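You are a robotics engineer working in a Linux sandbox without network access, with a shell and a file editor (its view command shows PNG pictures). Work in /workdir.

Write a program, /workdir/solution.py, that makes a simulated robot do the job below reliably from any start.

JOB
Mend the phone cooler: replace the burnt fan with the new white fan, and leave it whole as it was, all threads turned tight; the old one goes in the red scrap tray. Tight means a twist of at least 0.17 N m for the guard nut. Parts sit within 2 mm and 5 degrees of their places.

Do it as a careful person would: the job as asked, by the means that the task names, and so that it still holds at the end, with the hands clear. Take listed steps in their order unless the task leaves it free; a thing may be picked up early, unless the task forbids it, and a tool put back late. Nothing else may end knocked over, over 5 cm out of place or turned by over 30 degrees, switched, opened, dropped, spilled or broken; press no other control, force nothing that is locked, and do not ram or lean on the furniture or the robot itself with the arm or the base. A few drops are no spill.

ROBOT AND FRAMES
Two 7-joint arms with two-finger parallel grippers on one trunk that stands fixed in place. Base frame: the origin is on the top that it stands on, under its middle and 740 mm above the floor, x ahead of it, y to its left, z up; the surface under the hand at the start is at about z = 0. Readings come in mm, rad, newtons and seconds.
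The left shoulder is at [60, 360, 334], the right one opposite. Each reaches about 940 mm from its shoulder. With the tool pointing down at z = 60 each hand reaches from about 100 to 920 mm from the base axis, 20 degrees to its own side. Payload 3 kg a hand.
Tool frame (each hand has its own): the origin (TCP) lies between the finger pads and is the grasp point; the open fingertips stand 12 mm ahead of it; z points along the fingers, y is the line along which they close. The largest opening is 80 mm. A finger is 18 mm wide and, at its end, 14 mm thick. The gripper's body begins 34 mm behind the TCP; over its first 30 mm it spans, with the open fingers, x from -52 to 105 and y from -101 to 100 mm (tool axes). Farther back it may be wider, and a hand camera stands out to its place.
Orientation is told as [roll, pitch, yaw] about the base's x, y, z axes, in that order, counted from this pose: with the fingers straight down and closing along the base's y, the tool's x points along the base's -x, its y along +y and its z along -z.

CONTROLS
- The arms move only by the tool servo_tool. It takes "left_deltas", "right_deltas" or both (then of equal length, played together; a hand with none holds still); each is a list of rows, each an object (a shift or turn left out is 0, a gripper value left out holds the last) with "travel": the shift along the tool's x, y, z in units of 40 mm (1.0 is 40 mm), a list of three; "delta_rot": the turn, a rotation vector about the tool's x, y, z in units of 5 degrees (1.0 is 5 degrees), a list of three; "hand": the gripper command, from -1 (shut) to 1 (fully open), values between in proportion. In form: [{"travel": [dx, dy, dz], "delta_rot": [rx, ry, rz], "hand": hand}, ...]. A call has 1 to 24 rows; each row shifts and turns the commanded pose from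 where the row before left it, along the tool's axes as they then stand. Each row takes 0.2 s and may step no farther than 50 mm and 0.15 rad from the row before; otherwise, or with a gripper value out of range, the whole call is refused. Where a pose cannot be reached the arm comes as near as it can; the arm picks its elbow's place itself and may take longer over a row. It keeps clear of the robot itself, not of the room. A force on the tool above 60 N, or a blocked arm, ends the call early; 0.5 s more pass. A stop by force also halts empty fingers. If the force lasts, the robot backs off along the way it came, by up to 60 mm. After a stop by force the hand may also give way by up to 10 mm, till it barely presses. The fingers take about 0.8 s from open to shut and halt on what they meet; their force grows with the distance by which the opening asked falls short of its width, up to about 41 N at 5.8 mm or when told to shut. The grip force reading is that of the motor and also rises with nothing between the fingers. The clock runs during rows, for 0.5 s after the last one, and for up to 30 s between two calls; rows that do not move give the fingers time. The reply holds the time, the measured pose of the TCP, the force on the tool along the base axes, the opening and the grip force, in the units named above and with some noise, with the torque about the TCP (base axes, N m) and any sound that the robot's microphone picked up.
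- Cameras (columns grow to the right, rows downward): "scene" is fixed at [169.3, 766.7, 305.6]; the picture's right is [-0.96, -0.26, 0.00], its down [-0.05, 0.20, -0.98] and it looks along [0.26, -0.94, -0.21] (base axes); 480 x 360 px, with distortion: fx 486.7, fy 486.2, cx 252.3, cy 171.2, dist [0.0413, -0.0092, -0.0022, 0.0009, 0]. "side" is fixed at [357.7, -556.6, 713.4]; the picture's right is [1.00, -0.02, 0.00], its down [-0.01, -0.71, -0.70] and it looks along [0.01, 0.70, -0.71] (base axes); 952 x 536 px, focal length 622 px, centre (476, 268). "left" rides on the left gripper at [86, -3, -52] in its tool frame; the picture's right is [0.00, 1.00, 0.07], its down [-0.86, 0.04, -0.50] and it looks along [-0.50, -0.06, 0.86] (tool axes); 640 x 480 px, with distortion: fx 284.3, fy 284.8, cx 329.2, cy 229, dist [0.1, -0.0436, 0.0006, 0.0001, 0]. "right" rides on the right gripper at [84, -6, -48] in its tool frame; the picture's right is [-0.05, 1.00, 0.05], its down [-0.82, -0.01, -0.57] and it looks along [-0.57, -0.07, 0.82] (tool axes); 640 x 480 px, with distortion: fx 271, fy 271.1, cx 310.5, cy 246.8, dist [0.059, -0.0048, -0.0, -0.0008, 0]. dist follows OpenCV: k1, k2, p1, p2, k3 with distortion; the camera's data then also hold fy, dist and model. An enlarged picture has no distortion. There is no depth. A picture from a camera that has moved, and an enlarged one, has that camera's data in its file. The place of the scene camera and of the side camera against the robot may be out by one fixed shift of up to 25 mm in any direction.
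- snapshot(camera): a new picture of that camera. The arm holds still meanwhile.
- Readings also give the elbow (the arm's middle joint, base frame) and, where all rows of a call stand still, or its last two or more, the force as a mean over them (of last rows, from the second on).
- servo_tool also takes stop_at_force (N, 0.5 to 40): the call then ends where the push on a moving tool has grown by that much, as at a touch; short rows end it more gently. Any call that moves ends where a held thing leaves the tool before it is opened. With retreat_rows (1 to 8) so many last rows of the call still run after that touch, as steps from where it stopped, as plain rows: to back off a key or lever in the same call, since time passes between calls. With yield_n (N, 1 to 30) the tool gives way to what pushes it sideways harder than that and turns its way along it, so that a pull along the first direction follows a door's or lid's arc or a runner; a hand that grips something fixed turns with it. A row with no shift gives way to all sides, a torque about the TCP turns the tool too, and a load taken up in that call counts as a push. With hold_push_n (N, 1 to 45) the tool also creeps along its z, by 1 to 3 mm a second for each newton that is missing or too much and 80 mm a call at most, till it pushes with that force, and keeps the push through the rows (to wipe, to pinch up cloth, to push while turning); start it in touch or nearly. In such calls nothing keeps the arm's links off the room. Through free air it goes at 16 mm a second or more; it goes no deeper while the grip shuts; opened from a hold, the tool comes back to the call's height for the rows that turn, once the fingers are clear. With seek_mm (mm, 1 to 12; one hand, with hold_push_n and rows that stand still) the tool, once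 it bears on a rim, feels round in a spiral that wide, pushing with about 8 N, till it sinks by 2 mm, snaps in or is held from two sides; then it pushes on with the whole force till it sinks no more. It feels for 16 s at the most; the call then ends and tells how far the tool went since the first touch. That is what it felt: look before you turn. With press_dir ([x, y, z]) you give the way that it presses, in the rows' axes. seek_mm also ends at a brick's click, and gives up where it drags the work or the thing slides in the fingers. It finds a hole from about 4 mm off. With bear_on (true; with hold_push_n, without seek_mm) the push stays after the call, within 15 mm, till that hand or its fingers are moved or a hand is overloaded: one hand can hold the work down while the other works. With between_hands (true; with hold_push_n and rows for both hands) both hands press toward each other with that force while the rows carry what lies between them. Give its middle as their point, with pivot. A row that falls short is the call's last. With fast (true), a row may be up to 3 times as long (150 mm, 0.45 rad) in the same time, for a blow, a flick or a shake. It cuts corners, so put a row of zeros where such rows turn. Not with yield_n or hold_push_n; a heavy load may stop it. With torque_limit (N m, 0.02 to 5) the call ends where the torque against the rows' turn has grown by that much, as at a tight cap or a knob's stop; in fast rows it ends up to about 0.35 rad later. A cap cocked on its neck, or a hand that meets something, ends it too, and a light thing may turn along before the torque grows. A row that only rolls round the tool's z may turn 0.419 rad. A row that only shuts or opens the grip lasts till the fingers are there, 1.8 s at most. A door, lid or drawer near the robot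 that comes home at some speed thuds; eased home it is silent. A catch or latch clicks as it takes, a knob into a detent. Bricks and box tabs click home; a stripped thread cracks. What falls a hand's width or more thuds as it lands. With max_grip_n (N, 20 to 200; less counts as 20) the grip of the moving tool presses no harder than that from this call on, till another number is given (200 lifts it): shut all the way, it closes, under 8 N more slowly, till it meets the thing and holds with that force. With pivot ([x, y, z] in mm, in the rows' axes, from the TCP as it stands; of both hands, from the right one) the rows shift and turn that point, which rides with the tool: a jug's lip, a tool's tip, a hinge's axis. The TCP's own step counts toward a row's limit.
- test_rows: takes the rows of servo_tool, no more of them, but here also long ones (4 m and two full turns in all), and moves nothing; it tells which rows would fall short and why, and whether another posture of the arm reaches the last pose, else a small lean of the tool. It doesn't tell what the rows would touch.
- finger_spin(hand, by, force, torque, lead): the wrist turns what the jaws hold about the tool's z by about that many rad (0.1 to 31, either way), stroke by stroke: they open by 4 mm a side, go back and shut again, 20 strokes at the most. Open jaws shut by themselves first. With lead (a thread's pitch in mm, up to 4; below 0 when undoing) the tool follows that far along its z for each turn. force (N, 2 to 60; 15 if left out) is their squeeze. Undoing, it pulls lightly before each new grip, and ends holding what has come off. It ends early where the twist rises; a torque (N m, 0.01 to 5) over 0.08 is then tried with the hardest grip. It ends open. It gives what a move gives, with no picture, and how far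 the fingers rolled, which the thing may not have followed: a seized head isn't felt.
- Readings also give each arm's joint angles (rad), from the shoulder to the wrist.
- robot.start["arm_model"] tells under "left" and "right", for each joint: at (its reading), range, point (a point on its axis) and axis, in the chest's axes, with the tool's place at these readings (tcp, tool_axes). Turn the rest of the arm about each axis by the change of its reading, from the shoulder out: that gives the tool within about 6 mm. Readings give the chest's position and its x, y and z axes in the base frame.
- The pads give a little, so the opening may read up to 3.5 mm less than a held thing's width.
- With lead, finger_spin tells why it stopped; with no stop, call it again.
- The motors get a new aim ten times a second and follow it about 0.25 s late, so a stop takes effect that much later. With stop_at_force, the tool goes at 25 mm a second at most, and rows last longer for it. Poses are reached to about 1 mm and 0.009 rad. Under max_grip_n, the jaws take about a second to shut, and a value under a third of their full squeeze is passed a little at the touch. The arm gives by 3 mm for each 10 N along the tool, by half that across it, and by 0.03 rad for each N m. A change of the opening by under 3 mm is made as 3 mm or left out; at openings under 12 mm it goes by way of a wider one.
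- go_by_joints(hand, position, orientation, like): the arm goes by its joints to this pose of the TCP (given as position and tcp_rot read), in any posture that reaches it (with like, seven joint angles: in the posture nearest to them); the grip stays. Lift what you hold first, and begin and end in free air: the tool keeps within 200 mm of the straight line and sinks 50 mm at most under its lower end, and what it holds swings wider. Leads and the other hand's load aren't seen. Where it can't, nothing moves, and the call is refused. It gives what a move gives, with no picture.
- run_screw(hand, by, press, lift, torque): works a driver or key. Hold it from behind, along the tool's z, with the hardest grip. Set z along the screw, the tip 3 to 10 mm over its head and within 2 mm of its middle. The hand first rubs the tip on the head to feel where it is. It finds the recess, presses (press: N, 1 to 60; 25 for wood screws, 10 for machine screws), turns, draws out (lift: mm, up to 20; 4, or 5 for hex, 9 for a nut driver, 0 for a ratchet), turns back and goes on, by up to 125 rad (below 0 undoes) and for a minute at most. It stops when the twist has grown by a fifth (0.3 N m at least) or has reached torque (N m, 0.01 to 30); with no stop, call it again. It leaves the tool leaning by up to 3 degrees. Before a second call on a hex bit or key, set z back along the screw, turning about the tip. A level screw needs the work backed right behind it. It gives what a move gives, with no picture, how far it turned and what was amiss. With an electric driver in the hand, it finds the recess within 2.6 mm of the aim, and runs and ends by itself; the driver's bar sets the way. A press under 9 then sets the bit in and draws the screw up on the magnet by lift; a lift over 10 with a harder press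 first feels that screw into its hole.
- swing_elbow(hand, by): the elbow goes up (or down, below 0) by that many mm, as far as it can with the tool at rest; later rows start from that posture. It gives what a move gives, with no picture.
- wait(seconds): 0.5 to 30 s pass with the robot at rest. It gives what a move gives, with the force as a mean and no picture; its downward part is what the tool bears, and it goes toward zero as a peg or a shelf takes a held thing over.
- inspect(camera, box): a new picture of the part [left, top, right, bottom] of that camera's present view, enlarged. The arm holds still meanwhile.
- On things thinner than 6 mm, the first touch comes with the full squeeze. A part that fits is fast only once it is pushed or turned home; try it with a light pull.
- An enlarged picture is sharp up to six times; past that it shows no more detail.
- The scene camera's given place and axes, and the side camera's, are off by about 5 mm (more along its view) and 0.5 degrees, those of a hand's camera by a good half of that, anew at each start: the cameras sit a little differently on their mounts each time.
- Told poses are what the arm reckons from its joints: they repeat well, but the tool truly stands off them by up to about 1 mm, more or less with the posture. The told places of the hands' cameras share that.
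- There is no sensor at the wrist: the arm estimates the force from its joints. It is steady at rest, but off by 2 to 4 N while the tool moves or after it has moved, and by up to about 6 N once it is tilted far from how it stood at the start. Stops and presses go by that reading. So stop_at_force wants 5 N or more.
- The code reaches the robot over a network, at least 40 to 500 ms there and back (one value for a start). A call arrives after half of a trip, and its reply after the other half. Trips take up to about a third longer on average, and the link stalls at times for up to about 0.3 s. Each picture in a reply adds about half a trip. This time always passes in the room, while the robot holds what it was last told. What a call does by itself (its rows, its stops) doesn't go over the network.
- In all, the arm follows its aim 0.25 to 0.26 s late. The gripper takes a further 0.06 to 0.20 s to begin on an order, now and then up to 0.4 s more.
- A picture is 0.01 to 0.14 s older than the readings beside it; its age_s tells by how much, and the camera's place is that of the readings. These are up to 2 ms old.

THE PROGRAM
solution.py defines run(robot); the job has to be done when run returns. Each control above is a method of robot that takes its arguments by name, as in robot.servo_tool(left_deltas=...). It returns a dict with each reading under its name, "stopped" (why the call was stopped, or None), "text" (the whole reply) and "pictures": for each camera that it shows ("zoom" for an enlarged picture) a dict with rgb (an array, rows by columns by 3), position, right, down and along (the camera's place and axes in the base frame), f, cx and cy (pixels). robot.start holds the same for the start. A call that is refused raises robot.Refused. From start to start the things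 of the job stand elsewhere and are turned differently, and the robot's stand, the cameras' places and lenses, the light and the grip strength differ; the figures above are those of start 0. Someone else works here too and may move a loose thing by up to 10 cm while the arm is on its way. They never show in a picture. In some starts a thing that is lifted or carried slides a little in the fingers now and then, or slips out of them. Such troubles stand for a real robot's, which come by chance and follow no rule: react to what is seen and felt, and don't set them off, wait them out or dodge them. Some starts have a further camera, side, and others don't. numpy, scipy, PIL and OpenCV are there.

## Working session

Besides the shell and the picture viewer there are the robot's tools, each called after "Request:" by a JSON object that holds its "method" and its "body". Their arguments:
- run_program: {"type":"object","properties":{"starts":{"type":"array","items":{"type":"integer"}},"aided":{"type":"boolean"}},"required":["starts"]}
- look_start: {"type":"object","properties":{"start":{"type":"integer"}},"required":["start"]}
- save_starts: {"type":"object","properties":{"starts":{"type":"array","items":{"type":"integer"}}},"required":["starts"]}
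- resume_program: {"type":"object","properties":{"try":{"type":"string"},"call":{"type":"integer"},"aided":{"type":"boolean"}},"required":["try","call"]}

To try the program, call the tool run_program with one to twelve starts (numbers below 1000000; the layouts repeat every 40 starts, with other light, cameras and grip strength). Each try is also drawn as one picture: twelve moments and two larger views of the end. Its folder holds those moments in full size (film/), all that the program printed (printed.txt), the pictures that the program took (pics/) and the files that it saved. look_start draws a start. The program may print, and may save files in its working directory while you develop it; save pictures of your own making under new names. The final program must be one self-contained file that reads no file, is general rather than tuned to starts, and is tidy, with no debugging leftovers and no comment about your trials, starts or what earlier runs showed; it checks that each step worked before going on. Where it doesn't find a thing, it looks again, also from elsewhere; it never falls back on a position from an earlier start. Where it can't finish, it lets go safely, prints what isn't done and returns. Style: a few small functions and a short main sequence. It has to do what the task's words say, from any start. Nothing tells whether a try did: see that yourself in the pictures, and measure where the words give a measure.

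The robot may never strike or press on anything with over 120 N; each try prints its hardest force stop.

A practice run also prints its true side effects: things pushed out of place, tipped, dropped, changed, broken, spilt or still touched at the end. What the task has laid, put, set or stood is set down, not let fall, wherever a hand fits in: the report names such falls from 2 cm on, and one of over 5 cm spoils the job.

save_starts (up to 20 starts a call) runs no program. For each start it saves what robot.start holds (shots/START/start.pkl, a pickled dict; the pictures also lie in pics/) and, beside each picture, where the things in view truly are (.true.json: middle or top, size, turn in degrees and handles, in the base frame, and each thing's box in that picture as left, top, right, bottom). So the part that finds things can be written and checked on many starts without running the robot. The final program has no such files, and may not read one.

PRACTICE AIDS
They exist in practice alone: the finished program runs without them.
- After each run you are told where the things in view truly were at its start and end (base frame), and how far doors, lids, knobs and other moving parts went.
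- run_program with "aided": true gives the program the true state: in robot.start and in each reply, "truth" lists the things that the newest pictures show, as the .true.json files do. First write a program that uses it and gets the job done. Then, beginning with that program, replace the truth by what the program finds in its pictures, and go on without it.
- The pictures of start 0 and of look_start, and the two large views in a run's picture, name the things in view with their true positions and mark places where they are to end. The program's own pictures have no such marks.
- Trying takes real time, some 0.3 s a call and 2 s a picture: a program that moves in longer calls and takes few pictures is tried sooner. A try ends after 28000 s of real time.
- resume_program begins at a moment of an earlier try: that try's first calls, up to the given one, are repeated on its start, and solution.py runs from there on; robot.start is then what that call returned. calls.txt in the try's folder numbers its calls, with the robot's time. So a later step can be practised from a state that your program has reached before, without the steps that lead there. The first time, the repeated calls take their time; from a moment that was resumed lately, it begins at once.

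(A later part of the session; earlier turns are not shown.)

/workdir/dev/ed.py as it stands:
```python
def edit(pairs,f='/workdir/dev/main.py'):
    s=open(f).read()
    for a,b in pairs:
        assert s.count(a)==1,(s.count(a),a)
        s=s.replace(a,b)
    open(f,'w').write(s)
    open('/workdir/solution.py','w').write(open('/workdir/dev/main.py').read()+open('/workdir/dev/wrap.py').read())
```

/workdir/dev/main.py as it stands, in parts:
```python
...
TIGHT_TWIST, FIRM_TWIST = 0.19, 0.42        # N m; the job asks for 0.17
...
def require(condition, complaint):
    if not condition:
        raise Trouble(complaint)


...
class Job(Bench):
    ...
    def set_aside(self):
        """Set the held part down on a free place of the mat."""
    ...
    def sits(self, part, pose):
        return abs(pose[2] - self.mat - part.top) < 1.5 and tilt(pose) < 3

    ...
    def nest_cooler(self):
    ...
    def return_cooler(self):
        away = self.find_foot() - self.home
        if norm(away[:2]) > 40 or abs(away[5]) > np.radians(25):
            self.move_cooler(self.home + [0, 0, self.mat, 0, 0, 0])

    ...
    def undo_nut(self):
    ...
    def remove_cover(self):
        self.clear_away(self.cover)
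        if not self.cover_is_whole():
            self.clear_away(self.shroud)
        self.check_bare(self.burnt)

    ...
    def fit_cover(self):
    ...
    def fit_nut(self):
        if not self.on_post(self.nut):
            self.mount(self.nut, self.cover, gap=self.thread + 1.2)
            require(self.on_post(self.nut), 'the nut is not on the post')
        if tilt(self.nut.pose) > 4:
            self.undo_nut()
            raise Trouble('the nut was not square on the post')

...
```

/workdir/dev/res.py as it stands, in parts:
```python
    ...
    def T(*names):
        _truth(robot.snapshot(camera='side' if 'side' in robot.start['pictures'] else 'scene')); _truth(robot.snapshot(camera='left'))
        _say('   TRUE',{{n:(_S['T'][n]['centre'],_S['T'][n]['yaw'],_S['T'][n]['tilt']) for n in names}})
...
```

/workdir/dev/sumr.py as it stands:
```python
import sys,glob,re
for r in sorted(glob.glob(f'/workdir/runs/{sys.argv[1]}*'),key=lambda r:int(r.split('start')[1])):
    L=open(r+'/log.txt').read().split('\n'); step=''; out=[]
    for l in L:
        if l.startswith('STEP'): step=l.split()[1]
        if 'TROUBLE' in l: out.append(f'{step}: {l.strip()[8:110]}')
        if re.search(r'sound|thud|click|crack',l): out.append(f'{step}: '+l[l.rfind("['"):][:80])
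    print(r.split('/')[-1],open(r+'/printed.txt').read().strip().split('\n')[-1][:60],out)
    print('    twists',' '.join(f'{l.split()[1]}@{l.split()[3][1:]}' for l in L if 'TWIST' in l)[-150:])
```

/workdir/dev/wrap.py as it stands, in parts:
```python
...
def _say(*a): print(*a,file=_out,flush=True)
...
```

Request:
{"method": "run_program", "body": {"starts": [240,241,242,244,245,246,247,248,249,250,252,275]}}

```text
start 240: the program ran to its end; ended at 728 s after 567 calls; force stops 0; side effects: none; picture: runs/051_start240/film.png
truly, at the start (base frame, mm): heat sink middle [355.0, 72.0, 30.0], turned -135.0 degrees; white fan middle [411.0, -216.0, 16.0], turned -179.0 degrees; fan shroud middle [355.0, 72.0, 35.0], turned -135.0 degrees; fan guard middle [355.0, 72.0, 50.0], turned -135.0 degrees; guard nut middle [355.0, 72.0, 61.0], turned 134.0 degrees; burnt fan middle [355.0, 72.0, 39.0], turned -135.0 degrees; red scrap tray top [369.0, 219.0, 16.0], turned -170.0 degrees; phone cooler leaflet middle [611.0, 122.0, 133.0], turned -91.0 degrees; red scrap tray middle [369.0, 219.0, 26.0], turned -170.0 degrees; parts bin middle [593.0, -383.0, 67.0], turned -79.0 degrees; cooler foot middle [355.0, 72.0, 40.0], turned -135.0 degrees; repair pallet middle [327.0, 41.0, 8.0], turned -89.0 degrees
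truly, at the end (base frame, mm): heat sink middle [356.0, 72.0, 30.0], turned -135.0 degrees; white fan middle [356.0, 72.0, 39.0], turned -136.0 degrees; fan shroud middle [356.0, 72.0, 34.0], turned -136.0 degrees; fan guard middle [356.0, 72.0, 50.0], turned -137.0 degrees; guard nut middle [357.0, 72.0, 60.0], turned -135.0 degrees; burnt fan middle [370.0, 219.0, 20.0], turned -178.0 degrees; red scrap tray top [370.0, 218.0, 16.0], turned -170.0 degrees; cooler foot middle [357.0, 72.0, 40.0], turned -133.0 degrees; repair pallet middle [327.0, 41.0, 8.0], turned -89.0 degrees; red scrap tray middle [370.0, 218.0, 26.0], turned -170.0 degrees; phone cooler leaflet middle [611.0, 122.0, 133.0], turned -91.0 degrees; parts bin middle [593.0, -383.0, 67.0], turned -79.0 degrees; parts bin middle [635.0, -573.0, 67.0], turned -89.0 degrees
The nut bears a twist of 0.54 N m.
The cooler is mended.

start 241: the program ran to its end; ended at 965 s after 631 calls; force stops 0; side effects: none; picture: runs/051_start241/film.png
truly, at the start (base frame, mm): heat sink middle [257.0, 40.0, 25.0], turned -95.0 degrees; white fan middle [238.0, -175.0, 16.0], turned 85.0 degrees; fan shroud middle [257.0, 40.0, 29.0], turned -95.0 degrees; fan guard middle [257.0, 40.0, 46.0], turned -95.0 degrees; guard nut middle [257.0, 40.0, 56.0], turned -95.0 degrees; burnt fan middle [257.0, 40.0, 34.0], turned -95.0 degrees; red scrap tray top [272.0, 250.0, 15.0], turned -79.0 degrees; phone cooler leaflet middle [513.0, 107.0, 131.0], turned -95.0 degrees; red scrap tray middle [272.0, 250.0, 25.0], turned -79.0 degrees; cooler foot middle [257.0, 40.0, 35.0], turned -95.0 degrees; repair pallet middle [225.0, 43.0, 8.0], turned -95.0 degrees; parts bin middle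 [443.0, -417.0, 56.0], turned -86.0 degrees; blue t-shirt middle [260.0, 645.0, 42.0], its own corners (two of the hem, then the upper outer ends) [[166.0, 646.0, 2.0], [272.0, 662.0, 0.0], [168.0, 528.0, 11.0], [198.0, 711.0, 0.0]], the middle of its top edge [365.0, 603.0, 3.0], 12% lying open
truly, at the end (base frame, mm): heat sink middle [257.0, 40.0, 25.0], turned -103.0 degrees; white fan middle [256.0, 39.0, 34.0], turned 83.0 degrees; fan shroud middle [257.0, 40.0, 29.0], turned -104.0 degrees; fan guard middle [257.0, 39.0, 45.0], turned -100.0 degrees; guard nut middle [257.0, 40.0, 56.0], turned 157.0 degrees; burnt fan middle [272.0, 251.0, 20.0], turned -95.0 degrees; red scrap tray top [272.0, 250.0, 15.0], turned -79.0 degrees; cooler foot middle [257.0, 40.0, 35.0], turned -97.0 degrees; repair pallet middle [225.0, 43.0, 8.0], turned -95.0 degrees; red scrap tray middle [272.0, 250.0, 25.0], turned -79.0 degrees; phone cooler leaflet middle [513.0, 107.0, 131.0], turned -95.0 degrees; parts bin middle [460.0, -602.0, 56.0], turned -95.0 degrees; parts bin middle [443.0, -417.0, 56.0], turned -86.0 degrees
The nut bears a twist of 0.58 N m.
The cooler is mended.

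start 242: the program ran to its end; ended at 871 s after 693 calls; force stops 1, the hardest at 60 N; side effects: none; picture: runs/051_start242/film.png
truly, at the start (base frame, mm): heat sink middle [369.0, 161.0, 22.0], turned -85.0 degrees; white fan middle [290.0, -269.0, 12.0], turned 126.0 degrees; fan shroud middle [369.0, 160.0, 26.0], turned -85.0 degrees; fan guard middle [369.0, 160.0, 42.0], turned -85.0 degrees; guard nut middle [369.0, 161.0, 54.0], turned -25.0 degrees; burnt fan middle [369.0, 161.0, 30.0], turned -85.0 degrees; red scrap tray top [419.0, 258.0, 11.0], turned 70.0 degrees; phone cooler leaflet middle [605.0, 37.0, 127.0], turned -91.0 degrees; repair pallet middle [319.0, 2.0, 4.0], turned -97.0 degrees; red scrap tray middle [419.0, 258.0, 20.0], turned 70.0 degrees; cooler foot middle [369.0, 161.0, 31.0], turned -85.0 degrees; blue t-shirt middle [367.0, 603.0, 38.0], its own corners (two of the hem, then the upper outer ends) [[274.0, 607.0, -2.0], [380.0, 620.0, -4.0], [273.0, 489.0, 7.0], [307.0, 670.0, -4.0]], the middle of its top edge [472.0, 559.0, -1.0], 12% lying open
truly, at the end (base frame, mm): heat sink middle [370.0, 160.0, 22.0], turned -85.0 degrees; white fan middle [370.0, 160.0, 30.0], turned 137.0 degrees; fan shroud middle [370.0, 160.0, 26.0], turned -84.0 degrees; fan guard middle [370.0, 160.0, 42.0], turned -87.0 degrees; guard nut middle [370.0, 160.0, 52.0], turned -44.0 degrees; burnt fan middle [421.0, 257.0, 16.0], turned -96.0 degrees; red scrap tray top [419.0, 258.0, 11.0], turned 70.0 degrees; cooler foot middle [370.0, 160.0, 31.0], turned -83.0 degrees; red scrap tray middle [419.0, 258.0, 20.0], turned 70.0 degrees; repair pallet middle [319.0, 1.0, 4.0], turned -97.0 degrees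; phone cooler leaflet middle [605.0, 37.0, 127.0], turned -91.0 degrees; parts bin middle [561.0, -452.0, 58.0], turned -93.0 degrees; parts bin middle [538.0, -649.0, 58.0], turned -97.0 degrees
The nut bears a twist of 0.43 N m.
The cooler is mended.

start 244: the program ran to its end; ended at 626 s after 527 calls; force stops 0; side effects: none; picture: runs/051_start244/film.png
truly, at the start (base frame, mm): white fan middle [356.0, -173.0, 7.0], turned 151.0 degrees; fan shroud middle [338.0, -3.0, 19.0], turned -84.0 degrees; fan guard middle [338.0, -3.0, 33.0], turned -84.0 degrees; guard nut middle [338.0, -3.0, 43.0], turned -174.0 degrees; burnt fan middle [338.0, -3.0, 23.0], turned -84.0 degrees; red scrap tray top [331.0, 196.0, 7.0], turned 96.0 degrees; parts bin middle [592.0, -391.0, 59.0], turned -65.0 degrees; phone cooler leaflet middle [541.0, 80.0, 124.0], turned -79.0 degrees; red scrap tray middle [331.0, 196.0, 16.0], turned 96.0 degrees; parts bin middle [648.0, -588.0, 59.0], turned -77.0 degrees; cooler foot middle [338.0, -3.0, 24.0], turned -84.0 degrees
truly, at the end (base frame, mm): heat sink middle [338.0, -3.0, 15.0], turned -86.0 degrees; white fan middle [338.0, -3.0, 23.0], turned 163.0 degrees; fan shroud middle [339.0, -3.0, 19.0], turned -86.0 degrees; fan guard middle [339.0, -3.0, 33.0], turned -87.0 degrees; guard nut middle [339.0, -3.0, 42.0], turned -162.0 degrees; burnt fan middle [332.0, 193.0, 11.0], turned -82.0 degrees; red scrap tray top [331.0, 196.0, 7.0], turned 96.0 degrees; cooler foot middle [339.0, -3.0, 24.0], turned -85.0 degrees; repair pallet middle [311.0, -6.0, 0.0], turned -84.0 degrees; phone cooler leaflet middle [541.0, 80.0, 124.0], turned -79.0 degrees; red scrap tray middle [331.0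, 196.0, 16.0], turned 96.0 degrees; parts bin middle [592.0, -391.0, 59.0], turned -65.0 degrees; parts bin middle [648.0, -588.0, 59.0], turned -77.0 degrees
The nut bears a twist of 0.51 N m.
The cooler is mended.

start 245: the program ran to its end; ended at 722 s after 608 calls; force stops 0; side effects: none; picture: runs/051_start245/film.png
truly, at the start (base frame, mm): heat sink middle [265.0, 153.0, 16.0], turned -75.0 degrees; white fan middle [291.0, -233.0, 7.0], turned -159.0 degrees; fan shroud middle [266.0, 153.0, 20.0], turned -75.0 degrees; fan guard middle [266.0, 153.0, 36.0], turned -74.0 degrees; guard nut middle [266.0, 153.0, 47.0], turned -88.0 degrees; burnt fan middle [265.0, 153.0, 24.0], turned -75.0 degrees; red scrap tray top [298.0, 255.0, 6.0], turned 89.0 degrees; phone cooler leaflet middle [510.0, 29.0, 123.0], turned -96.0 degrees; blue t-shirt middle [232.0, 642.0, 34.0], its own corners (two of the hem, then the upper outer ends) [[138.0, 634.0, -7.0], [242.0, 660.0, -8.0], [151.0, 517.0, 2.0], [164.0, 701.0, -9.0]], the middle of its top edge [341.0, 610.0, -6.0], 12% lying open; red scrap tray middle [298.0, 255.0, 16.0], turned 89.0 degrees
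truly, at the end (base frame, mm): heat sink middle [268.0, 153.0, 16.0], turned -74.0 degrees; white fan middle [268.0, 153.0, 24.0], turned -142.0 degrees; fan shroud middle [268.0, 153.0, 20.0], turned -74.0 degrees; fan guard middle [268.0, 153.0, 36.0], turned -72.0 degrees; guard nut middle [268.0, 153.0, 46.0], turned -163.0 degrees; burnt fan middle [300.0, 255.0, 11.0], turned -90.0 degrees; red scrap tray top [298.0, 255.0, 6.0], turned 89.0 degrees; cooler foot middle [268.0, 153.0, 25.0], turned -73.0 degrees; red scrap tray middle [298.0, 255.0, 16.0], turned 89.0 degrees; repair pallet middle [253.0, 39.0, -1.0], turned -90.0 degrees; phone cooler leaflet middle [510.0, 29.0, 123.0], turned -96.0 degrees; parts bin middle [528.0, -579.0, 55.0], turned -92.0 degrees; parts bin middle [534.0, -398.0, 55.0], turned -97.0 degrees
The nut bears a twist of 0.54 N m.
The cooler is mended.

start 246: the program ran to its end; ended at 810 s after 551 calls; force stops 0; side effects: none; picture: runs/051_start246/film.png
truly, at the start (base frame, mm): white fan middle [346.0, -176.0, 9.0], turned 119.0 degrees; fan shroud middle [327.0, 9.0, 21.0], turned -89.0 degrees; fan guard middle [327.0, 9.0, 35.0], turned -89.0 degrees; guard nut middle [327.0, 9.0, 46.0], turned 60.0 degrees; burnt fan middle [327.0, 9.0, 25.0], turned -89.0 degrees; red scrap tray top [325.0, 191.0, 9.0], turned 81.0 degrees; parts bin middle [599.0, -407.0, 56.0], turned -90.0 degrees; red scrap tray middle [325.0, 191.0, 20.0], turned 81.0 degrees; phone cooler leaflet middle [533.0, 2.0, 127.0], turned -88.0 degrees; parts bin middle [609.0, -604.0, 56.0], turned -89.0 degrees; cooler foot middle [327.0, 9.0, 26.0], turned -89.0 degrees; repair pallet middle [299.0, 9.0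, 2.0], turned -89.0 degrees
truly, at the end (base frame, mm): heat sink middle [327.0, 10.0, 17.0], turned -90.0 degrees; white fan middle [327.0, 10.0, 25.0], turned 118.0 degrees; fan shroud middle [326.0, 10.0, 21.0], turned -92.0 degrees; fan guard middle [327.0, 10.0, 35.0], turned -93.0 degrees; guard nut middle [326.0, 10.0, 44.0], turned -84.0 degrees; burnt fan middle [327.0, 192.0, 13.0], turned -88.0 degrees; red scrap tray top [324.0, 191.0, 9.0], turned 81.0 degrees; cooler foot middle [326.0, 10.0, 26.0], turned -91.0 degrees; repair pallet middle [299.0, 9.0, 2.0], turned -89.0 degrees; phone cooler leaflet middle [533.0, 2.0, 127.0], turned -88.0 degrees; red scrap tray middle [324.0, 191.0, 20.0], turned 81.0 degrees; parts bin middle [609.0, -604.0, 56.0], turned -89.0 degrees; parts bin middle [599.0, -407.0, 56.0], turned -90.0 degrees
The nut bears a twist of 0.39 N m.
The cooler is mended.

start 247: the program ran to its end; ended at 645 s after 542 calls; force stops 0; side effects: none; picture: runs/051_start247/film.png
truly, at the start (base frame, mm): heat sink middle [361.0, -22.0, 22.0], turned -83.0 degrees; white fan middle [390.0, -176.0, 13.0], turned -93.0 degrees; fan shroud middle [361.0, -22.0, 26.0], turned -83.0 degrees; fan guard middle [361.0, -22.0, 40.0], turned -83.0 degrees; guard nut middle [361.0, -22.0, 50.0], turned 7.0 degrees; burnt fan middle [361.0, -22.0, 29.0], turned -83.0 degrees; red scrap tray top [352.0, 183.0, 13.0], turned 97.0 degrees; parts bin middle [678.0, -438.0, 62.0], turned -83.0 degrees; phone cooler leaflet middle [594.0, -67.0, 130.0], turned -81.0 degrees; parts bin middle [697.0, -607.0, 62.0], turned -83.0 degrees; red scrap tray middle [352.0, 183.0, 24.0], turned 97.0 degrees; cooler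 foot middle [361.0, -22.0, 30.0], turned -83.0 degrees
truly, at the end (base frame, mm): heat sink middle [361.0, -22.0, 22.0], turned -85.0 degrees; white fan middle [361.0, -22.0, 29.0], turned -95.0 degrees; fan shroud middle [361.0, -22.0, 25.0], turned -82.0 degrees; fan guard middle [361.0, -22.0, 40.0], turned -83.0 degrees; guard nut middle [361.0, -22.0, 49.0], turned -138.0 degrees; burnt fan middle [352.0, 183.0, 17.0], turned -84.0 degrees; red scrap tray top [352.0, 183.0, 13.0], turned 97.0 degrees; cooler foot middle [361.0, -22.0, 30.0], turned -85.0 degrees; repair pallet middle [333.0, -25.0, 6.0], turned -83.0 degrees; phone cooler leaflet middle [594.0, -67.0, 130.0], turned -81.0 degrees; red scrap tray middle [352.0, 183.0, 24.0], turned 97.0 degrees
The nut bears a twist of 0.43 N m.
The cooler is mended.

start 248: the program ran to its end; ended at 753 s after 650 calls; force stops 1, the hardest at 60 N; side effects: none; picture: runs/051_start248/film.png
truly, at the start (base frame, mm): white fan middle [359.0, -208.0, 7.0], turned 176.0 degrees; fan shroud middle [335.0, 2.0, 20.0], turned -91.0 degrees; fan guard middle [335.0, 2.0, 36.0], turned -91.0 degrees; guard nut middle [335.0, 2.0, 46.0], turned -91.0 degrees; burnt fan middle [335.0, 2.0, 24.0], turned -91.0 degrees; red scrap tray top [356.0, 187.0, 6.0], turned -88.0 degrees; phone cooler leaflet middle [577.0, -47.0, 123.0], turned -92.0 degrees; parts bin middle [591.0, -454.0, 53.0], turned -91.0 degrees; red scrap tray middle [356.0, 187.0, 16.0], turned -88.0 degrees; cooler foot middle [335.0, 2.0, 25.0], turned -91.0 degrees
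truly, at the end (base frame, mm): heat sink middle [335.0, 1.0, 16.0], turned -93.0 degrees; white fan middle [335.0, 0.0, 24.0], turned 177.0 degrees; fan shroud middle [335.0, 1.0, 20.0], turned -97.0 degrees; fan guard middle [335.0, 1.0, 35.0], turned -99.0 degrees; guard nut middle [335.0, 1.0, 46.0], turned -49.0 degrees; burnt fan middle [357.0, 184.0, 11.0], turned -90.0 degrees; red scrap tray top [356.0, 186.0, 6.0], turned -88.0 degrees; cooler foot middle [335.0, 1.0, 25.0], turned -93.0 degrees; repair pallet middle [305.0, 1.0, -1.0], turned -91.0 degrees; red scrap tray middle [356.0, 186.0, 16.0], turned -88.0 degrees; phone cooler leaflet middle [577.0, -47.0, 123.0], turned -92.0 degrees; parts bin middle [591.0, -454.0, 53.0], turned -91.0 degrees; parts bin middle [587.0, -624.0, 53.0], turned -91.0 degrees
The nut bears a twist of 0.27 N m.
The cooler is mended.

start 249: the program ran to its end; ended at 735 s after 544 calls; force stops 0; side effects: none; picture: runs/051_start249/film.png
truly, at the start (base frame, mm): white fan middle [296.0, -237.0, 15.0], turned -10.0 degrees; fan shroud middle [283.0, 132.0, 28.0], turned -101.0 degrees; fan guard middle [283.0, 131.0, 45.0], turned -102.0 degrees; guard nut middle [283.0, 131.0, 55.0], turned -102.0 degrees; burnt fan middle [283.0, 131.0, 33.0], turned -102.0 degrees; red scrap tray top [340.0, 256.0, 14.0], turned 89.0 degrees; phone cooler leaflet middle [565.0, 79.0, 130.0], turned -92.0 degrees; red scrap tray middle [340.0, 256.0, 24.0], turned 89.0 degrees; blue t-shirt middle [259.0, 613.0, 41.0], its own corners (two of the hem, then the upper outer ends) [[165.0, 608.0, 0.0], [270.0, 630.0, -1.0], [175.0, 490.0, 10.0], [193.0, 674.0, -2.0]], the middle of its top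 edge [367.0, 578.0, 2.0], 12% lying open; parts bin middle [546.0, -449.0, 60.0], turned -92.0 degrees
truly, at the end (base frame, mm): heat sink middle [284.0, 130.0, 24.0], turned -108.0 degrees; white fan middle [284.0, 131.0, 33.0], turned -27.0 degrees; fan shroud middle [284.0, 130.0, 28.0], turned -107.0 degrees; fan guard middle [283.0, 130.0, 44.0], turned -108.0 degrees; guard nut middle [284.0, 130.0, 55.0], turned -175.0 degrees; burnt fan middle [339.0, 258.0, 19.0], turned -91.0 degrees; red scrap tray top [340.0, 256.0, 14.0], turned 89.0 degrees; cooler foot middle [284.0, 130.0, 34.0], turned -106.0 degrees; red scrap tray middle [340.0, 256.0, 24.0], turned 89.0 degrees; repair pallet middle [264.0, 9.0, 6.0], turned -92.0 degrees; phone cooler leaflet middle [565.0, 79.0, 130.0], turned -92.0 degrees; parts bin middle [546.0, -449.0, 60.0], turned -92.0 degrees; parts bin middle [541.0, -619.0, 60.0], turned -92.0 degrees
The nut bears a twist of 0.44 N m.
The cooler is mended.

start 250: the program ran to its end; ended at 1005 s after 670 calls; force stops 0; side effects: none; picture: runs/051_start250/film.png
truly, at the start (base frame, mm): heat sink middle [314.0, 279.0, 23.0], turned -33.0 degrees; white fan middle [412.0, -104.0, 13.0], turned 149.0 degrees; fan shroud middle [315.0, 279.0, 27.0], turned -33.0 degrees; fan guard middle [315.0, 279.0, 44.0], turned -34.0 degrees; guard nut middle [314.0, 279.0, 55.0], turned -122.0 degrees; burnt fan middle [314.0, 279.0, 31.0], turned -33.0 degrees; red scrap tray top [338.0, 410.0, 13.0], turned -2.0 degrees; phone cooler leaflet middle [565.0, 237.0, 128.0], turned -92.0 degrees; red scrap tray middle [338.0, 410.0, 23.0], turned -2.0 degrees; blue t-shirt middle [232.0, 762.0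, 40.0], its own corners (two of the hem, then the upper outer ends) [[140.0, 746.0, -1.0], [241.0, 780.0, -3.0], [163.0, 630.0, 8.0], [159.0, 815.0, -3.0]], the middle of its top edge [344.0, 740.0, 0.0], 12% lying open; repair pallet middle [308.0, 163.0, 5.0], turned -85.0 degrees; cooler foot middle [314.0, 279.0, 33.0], turned -33.0 degrees
truly, at the end (base frame, mm): heat sink middle [314.0, 278.0, 23.0], turned -34.0 degrees; white fan middle [314.0, 278.0, 31.0], turned 109.0 degrees; fan shroud middle [315.0, 278.0, 27.0], turned -35.0 degrees; fan guard middle [315.0, 278.0, 43.0], turned -32.0 degrees; guard nut middle [315.0, 278.0, 54.0], turned -113.0 degrees; burnt fan middle [338.0, 408.0, 17.0], turned 5.0 degrees; red scrap tray top [338.0, 410.0, 13.0], turned -2.0 degrees; cooler foot middle [315.0, 278.0, 33.0], turned -32.0 degrees; red scrap tray middle [338.0, 410.0, 23.0], turned -2.0 degrees; repair pallet middle [308.0, 163.0, 5.0], turned -85.0 degrees; phone cooler leaflet middle [565.0, 237.0, 128.0], turned -92.0 degrees
Trouble: the cover does not sit right
The nut bears a twist of 0.22 N m.
The cooler is mended.

start 252: the program ran to its end; ended at 777 s after 591 calls; force stops 0; side effects: none; picture: runs/051_start252/film.png
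truly, at the start (base frame, mm): heat sink middle [341.0, 53.0, 28.0], turned -88.0 degrees; white fan middle [373.0, -158.0, 16.0], turned -21.0 degrees; fan shroud middle [341.0, 53.0, 32.0], turned -88.0 degrees; fan guard middle [341.0, 51.0, 47.0], turned -88.0 degrees; guard nut middle [341.0, 49.0, 58.0], turned -60.0 degrees; burnt fan middle [341.0, 52.0, 36.0], turned -88.0 degrees; red scrap tray top [359.0, 239.0, 15.0], turned 94.0 degrees; phone cooler leaflet middle [590.0, 86.0, 132.0], turned -87.0 degrees; red scrap tray middle [359.0, 239.0, 25.0], turned 94.0 degrees; parts bin middle [561.0, -403.0, 59.0], turned -92.0 degrees; cooler foot middle [341.0, 52.0, 37.0], turned -88.0 degrees; repair pallet middle [312.0, 32.0, 8.0], turned -90.0 degrees
truly, at the end (base frame, mm): heat sink middle [341.0, 33.0, 25.0], turned -94.0 degrees; white fan middle [341.0, 33.0, 32.0], turned -22.0 degrees; fan shroud middle [341.0, 33.0, 28.0], turned -86.0 degrees; fan guard middle [340.0, 32.0, 43.0], turned -87.0 degrees; guard nut middle [341.0, 32.0, 53.0], turned -151.0 degrees; burnt fan middle [358.0, 239.0, 20.0], turned -80.0 degrees; red scrap tray top [359.0, 239.0, 15.0], turned 94.0 degrees; cooler foot middle [341.0, 32.0, 33.0], turned -92.0 degrees; repair pallet middle [312.0, 32.0, 8.0], turned -90.0 degrees; phone cooler leaflet middle [590.0, 86.0, 132.0], turned -87.0 degrees; red scrap tray middle [359.0, 239.0, 25.0], turned 94.0 degrees; parts bin middle [561.0, -403.0, 59.0], turned -92.0 degrees; parts bin middle [605.0, -589.0, 59.0], turned -90.0 degrees
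The nut bears a twist of 0.29 N m.
The cooler is mended.

start 275: the program ran to its end; ended at 1101 s after 696 calls; force stops 0; side effects: none; picture: runs/051_start275/film.png
truly, at the start (base frame, mm): heat sink middle [349.0, 175.0, 20.0], turned -90.0 degrees; white fan middle [340.0, -252.0, 10.0], turned -107.0 degrees; fan shroud middle [350.0, 174.0, 24.0], turned -91.0 degrees; fan guard middle [350.0, 174.0, 40.0], turned -91.0 degrees; guard nut middle [350.0, 175.0, 50.0], turned -90.0 degrees; burnt fan middle [349.0, 175.0, 28.0], turned -90.0 degrees; red scrap tray top [402.0, 279.0, 10.0], turned 78.0 degrees; phone cooler leaflet middle [638.0, 77.0, 126.0], turned -95.0 degrees; blue t-shirt middle [362.0, 635.0, 37.0], its own corners (two of the hem, then the upper outer ends) [[268.0, 635.0, -4.0], [374.0, 652.0, -5.0], [271.0, 517.0, 6.0], [299.0, 700.0, -6.0]], the middle of its top edge [468.0, 594.0, -2.0], 12% lying open; red scrap tray middle [402.0, 279.0, 20.0], turned 78.0 degrees; parts bin middle [581.0, -418.0, 58.0], turned -86.0 degrees; cooler foot middle [350.0, 175.0, 29.0], turned -90.0 degrees
truly, at the end (base frame, mm): heat sink middle [350.0, 173.0, 20.0], turned -92.0 degrees; white fan middle [350.0, 173.0, 28.0], turned -104.0 degrees; fan shroud middle [350.0, 173.0, 24.0], turned -93.0 degrees; fan guard middle [350.0, 173.0, 40.0], turned -94.0 degrees; guard nut middle [350.0, 173.0, 50.0], turned -175.0 degrees; burnt fan middle [399.0, 277.0, 14.0], turned -94.0 degrees; red scrap tray top [402.0, 279.0, 10.0], turned 78.0 degrees; cooler foot middle [350.0, 173.0, 29.0], turned -91.0 degrees; red scrap tray middle [402.0, 279.0, 20.0], turned 78.0 degrees; repair pallet middle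 [332.0, 32.0, 2.0], turned -95.0 degrees; phone cooler leaflet middle [638.0, 77.0, 126.0], turned -95.0 degrees; parts bin middle [571.0, -612.0, 58.0], turned -95.0 degrees; parts bin middle [581.0, -418.0, 58.0], turned -86.0 degrees
Trouble: the arm was stopped: stopped in row 7 (left hand): the held thing left the tool; the commanded pose is now the measured one
The nut bears a twist of 0.23 N m.
The cooler is mended.
```

```bash
cd /workdir && for s in 242 248; do awk '/^STEP/{st=$2} /passed its limit/{print st; print p2; print p1; print; exit} {p2=p1;p1=$0}' runs/051_start$s/log.txt | cut -c1-230; done; for s in 248 250 252 275; do echo -n "$s: "; grep TWIST runs/051_start$s/log.txt | tail -16 | awk '{printf "%s@%s ", $2,-$4}'; echo; done; python dev/sumr.py 051 | grep -v twists | grep -v "\[\]" | cut -c1-200; grep -h -o "gripper_force[^,]*" -m2 runs/051_start250/*.txt
```

```text
fit_cover
  [89] cover [350.8  -2.1  93.5] [ 0.1 -0.1  0. ] sc 0.47 rel [-0.4  0.1 -4.4] 
    t545.0 [351.7  -2.4  57.8] yaw 0 off [ 0.7  0.3 31. ] F[-1.3, 1.9, -0.7] Tz -0.05 op 59.8 {'stop_at_force': 8} row 6 FORCE 
    t559.1 [351.   -3.5  50.4] yaw -0 off [-0.1 -0.9 -7.4] F[-3.4, 0.6, -2.8] Tz 0.03 op 59.8 {'hold_push_n': 8, 'seek_mm': 2} row 2 the force on the tool passed its limit at 60 N (the readings are from after the stop) ['the left 
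remove_cover
    t237.1 [336.   -0.2  35.1] yaw 0 off [0.1 0.3 0.1] F[2.0, -1.7, 1.3] Tz 0.19 op 58.3   
  [43] cover [240.1  82.2  86.5] [-0.5  0.3  0. ] sc 0.57 rel [-0.4  0.1  5.1] 
    t252.2 [240.7  82.2  28.8] yaw 0 off [ 0.3  0.3 18.3] F[1.1, -2.4, -0.5] Tz 0.16 op 58.3 {'stop_at_force': 8} row 13 the force on the tool passed its limit at 60 N (the readings are from after the stop) ['stops so far: 1, the 
248: 0.00@172 0.01@166 -0.04@160 0.06@155 0.34@98 0.25@15 0.15@18 0.14@19 0.27@42 0.09@50 0.24@76 0.16@18 0.20@16 0.07@20 0.26@17 0.18@49 
250: 0.02@160 0.01@155 -0.04@178 0.04@172 0.00@166 0.07@160 -0.04@155 0.02@178 0.02@172 0.22@127 0.20@105 0.22@46 0.16@18 0.20@45 0.23@166 0.01@35 
252: -0.01@178 0.01@172 -0.01@166 0.01@160 -0.03@155 0.00@178 0.09@172 0.31@62 0.22@26 0.18@29 0.29@28 0.28@28 0.20@59 0.22@29 0.23@29 0.23@178 
275: 0.01@160 0.01@122 0.00@178 0.01@172 -0.01@166 0.00@160 0.00@155 0.22@103 0.19@58 0.17@28 0.19@60 0.21@29 0.23@29 0.17@62 0.23@30 0.24@31 
051_start250 The cooler is mended. ['fit_cover: the cover does not sit right']
051_start275 The cooler is mended. ['fit_nut: the arm was stopped: stopped in row 7 (left hand): the held thing left the tool; the commanded pose is']
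```

```bash
cd /workdir && awk '$2>=242 && $2<=254' runs/051_start248/calls.txt; grep -m1 "passed its limit" runs/051_start248/log.txt | cut -c200-400;  grep -m1 "passed its limit" runs/051_start242/log.txt | cut -c200-400; ./lg 051_start248 "STEP remove_cover" 16 130 | grep "\] cover"; python dev/res.py 051_start248 <<'EOF'
_say(a.place)
for z in np.r_[34,np.arange(31,22,-0.7)]:
    r=robot.servo_tool(left_deltas=[{'travel':[0,0,(a.aim[2]-z)/40/4]}]*4+[{}]*2); a.aim[2]=z
    _say(round(z,1),r['left_position'],r['left_ft_force'],r['left_opening'],r['stopped'])
    if r['stopped']: break
T('fan guard','fan shroud')
EOF
```

```text
214 242.4 s servo_tool
215 242.5 s inspect
216 243.7 s servo_tool
217 249.0 s servo_tool
218 252.2 s servo_tool
219 253.2 s servo_tool
e stop) ['stops so far: 1, the hardest at 60 N']
rom after the stop) ['the left tool went since the first touch: [0.5, -0.7, 0.1]', 'stops so far: 1, the hardest at 60 N']
 [41] cover [336. -0.3 40. ] [-0.5 0.2 0. ] sc 0.63 rel [ 1.1 -1.5 -47.9] 
 [42] cover [335.9 -0.4 39.9] [-0.4 0.1 0. ] sc 0.64 rel [ -0. -0.2 -48.3] 
 [43] cover [240.1 82.2 86.5] [-0.5 0.3 0. ] sc 0.57 rel [-0.4 0.1 5.1] 
 [44] cover [240.1 82.2 33.8] [-0.4 0.2 0. ] sc 0.63 rel [ -0.3 0.2 -54.1] 
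```

Request:
{"method": "resume_program", "body": {"try": "051_start248", "call": 217, "aided": true}}

```text
start 248: the program ran to its end; ended at 268 s after 14 calls; force stops 1, the hardest at 60 N; side effects: cooler shroud is still touched; cooler guard is still touched; picture: runs/052_start248/film.png
truly, at the start (base frame, mm): white fan middle [359.0, -208.0, 7.0], turned 176.0 degrees; fan shroud middle [335.0, 2.0, 20.0], turned -91.0 degrees; fan guard middle [335.0, 2.0, 36.0], turned -91.0 degrees; guard nut middle [335.0, 2.0, 46.0], turned -91.0 degrees; burnt fan middle [335.0, 2.0, 24.0], turned -91.0 degrees; red scrap tray top [356.0, 187.0, 6.0], turned -88.0 degrees; phone cooler leaflet middle [577.0, -47.0, 123.0], turned -92.0 degrees; parts bin middle [591.0, -454.0, 53.0], turned -91.0 degrees; red scrap tray middle [356.0, 187.0, 16.0], turned -88.0 degrees; cooler foot middle [335.0, 2.0, 25.0], turned -91.0 degrees
truly, at the end (base frame, mm): heat sink middle [336.0, 0.0, 16.0], turned -91.0 degrees; white fan middle [359.0, -208.0, 7.0], turned 176.0 degrees; fan shroud middle [240.0, 83.0, 14.0], turned -92.0 degrees; fan guard middle [240.0, 83.0, 30.0], turned -92.0 degrees; guard nut middle [271.0, -106.0, 8.0], turned -93.0 degrees; burnt fan middle [336.0, 0.0, 24.0], turned -91.0 degrees; red scrap tray top [356.0, 186.0, 6.0], turned -88.0 degrees; repair pallet middle [305.0, 2.0, -1.0], turned -91.0 degrees; cooler foot middle [336.0, 0.0, 25.0], turned -91.0 degrees; red scrap tray middle [356.0, 186.0, 16.0], turned -88.0 degrees; phone cooler leaflet middle [577.0, -47.0, 123.0], turned -92.0 degrees; parts bin middle [591.0, -454.0, 53.0], turned -91.0 degrees; parts bin middle [587.0, -624.0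, 53.0], turned -91.0 degrees
```

```bash
cd /workdir && cat runs/052*/log.txt | cut -c1-200
```

```text
[241.   81.8  45.5]
34.0 [240.6, 81.6, 33.6] [1.6, -2.9, 0.8] 58.3 None
31.0 [240.7, 81.7, 31.2] [0.9, -2.6, 1.1] 58.3 None
30.3 [240.7, 81.7, 29.8] [0.1, -1.4, 1.6] 58.3 None
29.6 [240.6, 81.8, 29.0] [2.2, -1.7, 3.3] 58.3 None
28.9 [240.5, 81.9, 28.8] [-0.3, -0.4, 7.7] 58.3 None
28.2 [240.3, 81.9, 28.8] [2.7, -0.9, 5.1] 58.3 None
27.5 [240.1, 82.1, 28.8] [1.8, -2.8, 2.6] 58.3 None
26.8 [239.7, 82.3, 28.7] [-2.9, 7.7, 36.7] 58.3 None
26.1 [240.4, 82.3, 28.7] [0.6, -6.3, 11.1] 58.3 None
25.4 [240.3, 82.6, 28.7] [0.3, -2.4, -0.7] 58.3 stopped in row 6 (left hand): the force on the tool passed its limit at 60 N (the readings are from after the stop); the commanded pose is now the measu
   TRUE {'fan guard': ([240.0, 83.0, 30.0], -92.0, 0), 'fan shroud': ([240.0, 83.0, 14.0], -92.0, 0)}
```

```bash
cd /workdir && cp dev/main.py dev/main_v051.py && cat > dev/e18.py <<'EOF'
from ed import edit
edit([("""            if sorted(twists)[-2] > (FIRM_TWIST if turned_on_seat < 5 * np.pi else TIGHT_TWIST):
                require(seated, 'the nut jams above its seat')
                return print(f'The nut bears a twist of {sorted(twists)[-2]:.2f} N m.')
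""","""            borne_twice = sorted(twists)[-2]
            if borne_twice > (FIRM_TWIST if turned_on_seat < 5 * np.pi else TIGHT_TWIST):
                require(seated, 'the nut jams above its seat')
                print(f'The nut bears a twist of {borne_twice:.2f} N m.')
                return
"""),
("""                return self.set_aside()
""","""                self.set_aside()
                return
"""),
("""    def nest_cooler(self):
""","""    def nest_cooler(self):
        \"\"\"Stand the cooler in the nest, unless it is there already.\"\"\"
"""),
("""    def return_cooler(self):
""","""    def return_cooler(self):
        \"\"\"Put the cooler back where it stood, if it has been taken far from there.\"\"\"
"""),
("""    def undo_nut(self):
""","""    def undo_nut(self):
        \"\"\"Unscrew the nut by half turns and set it aside.\"\"\"
"""),
("""    def remove_cover(self):
""","""    def remove_cover(self):
        \"\"\"Set guard and shroud aside, together or one after the other.\"\"\"
"""),
("""    def fit_cover(self):
""","""    def fit_cover(self):
        \"\"\"Fit shroud and guard, together or one after the other.\"\"\"
"""),
("""    def fit_nut(self):
""","""    def fit_nut(self):
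        \"\"\"Set the nut squarely on the start of the thread.\"\"\"
"""),
("""    def sits(self, part, pose):
""","""    def sits(self, part, pose):
        \"\"\"Whether the part lies level at its height in the cooler.\"\"\"
"""),
])
EOF
cd dev && python e18.py && cd .. && cp dev/main.py solution.py && python -c "import ast;ast.parse(open('solution.py').read())" && awk 'length>100' solution.py; grep -n -i "truth\|open(\|pickle\|trial\|debug" solution.py; md5sum solution.py
```

```text
904be9477f3241fdbebf70e56414c4c3  solution.py
```

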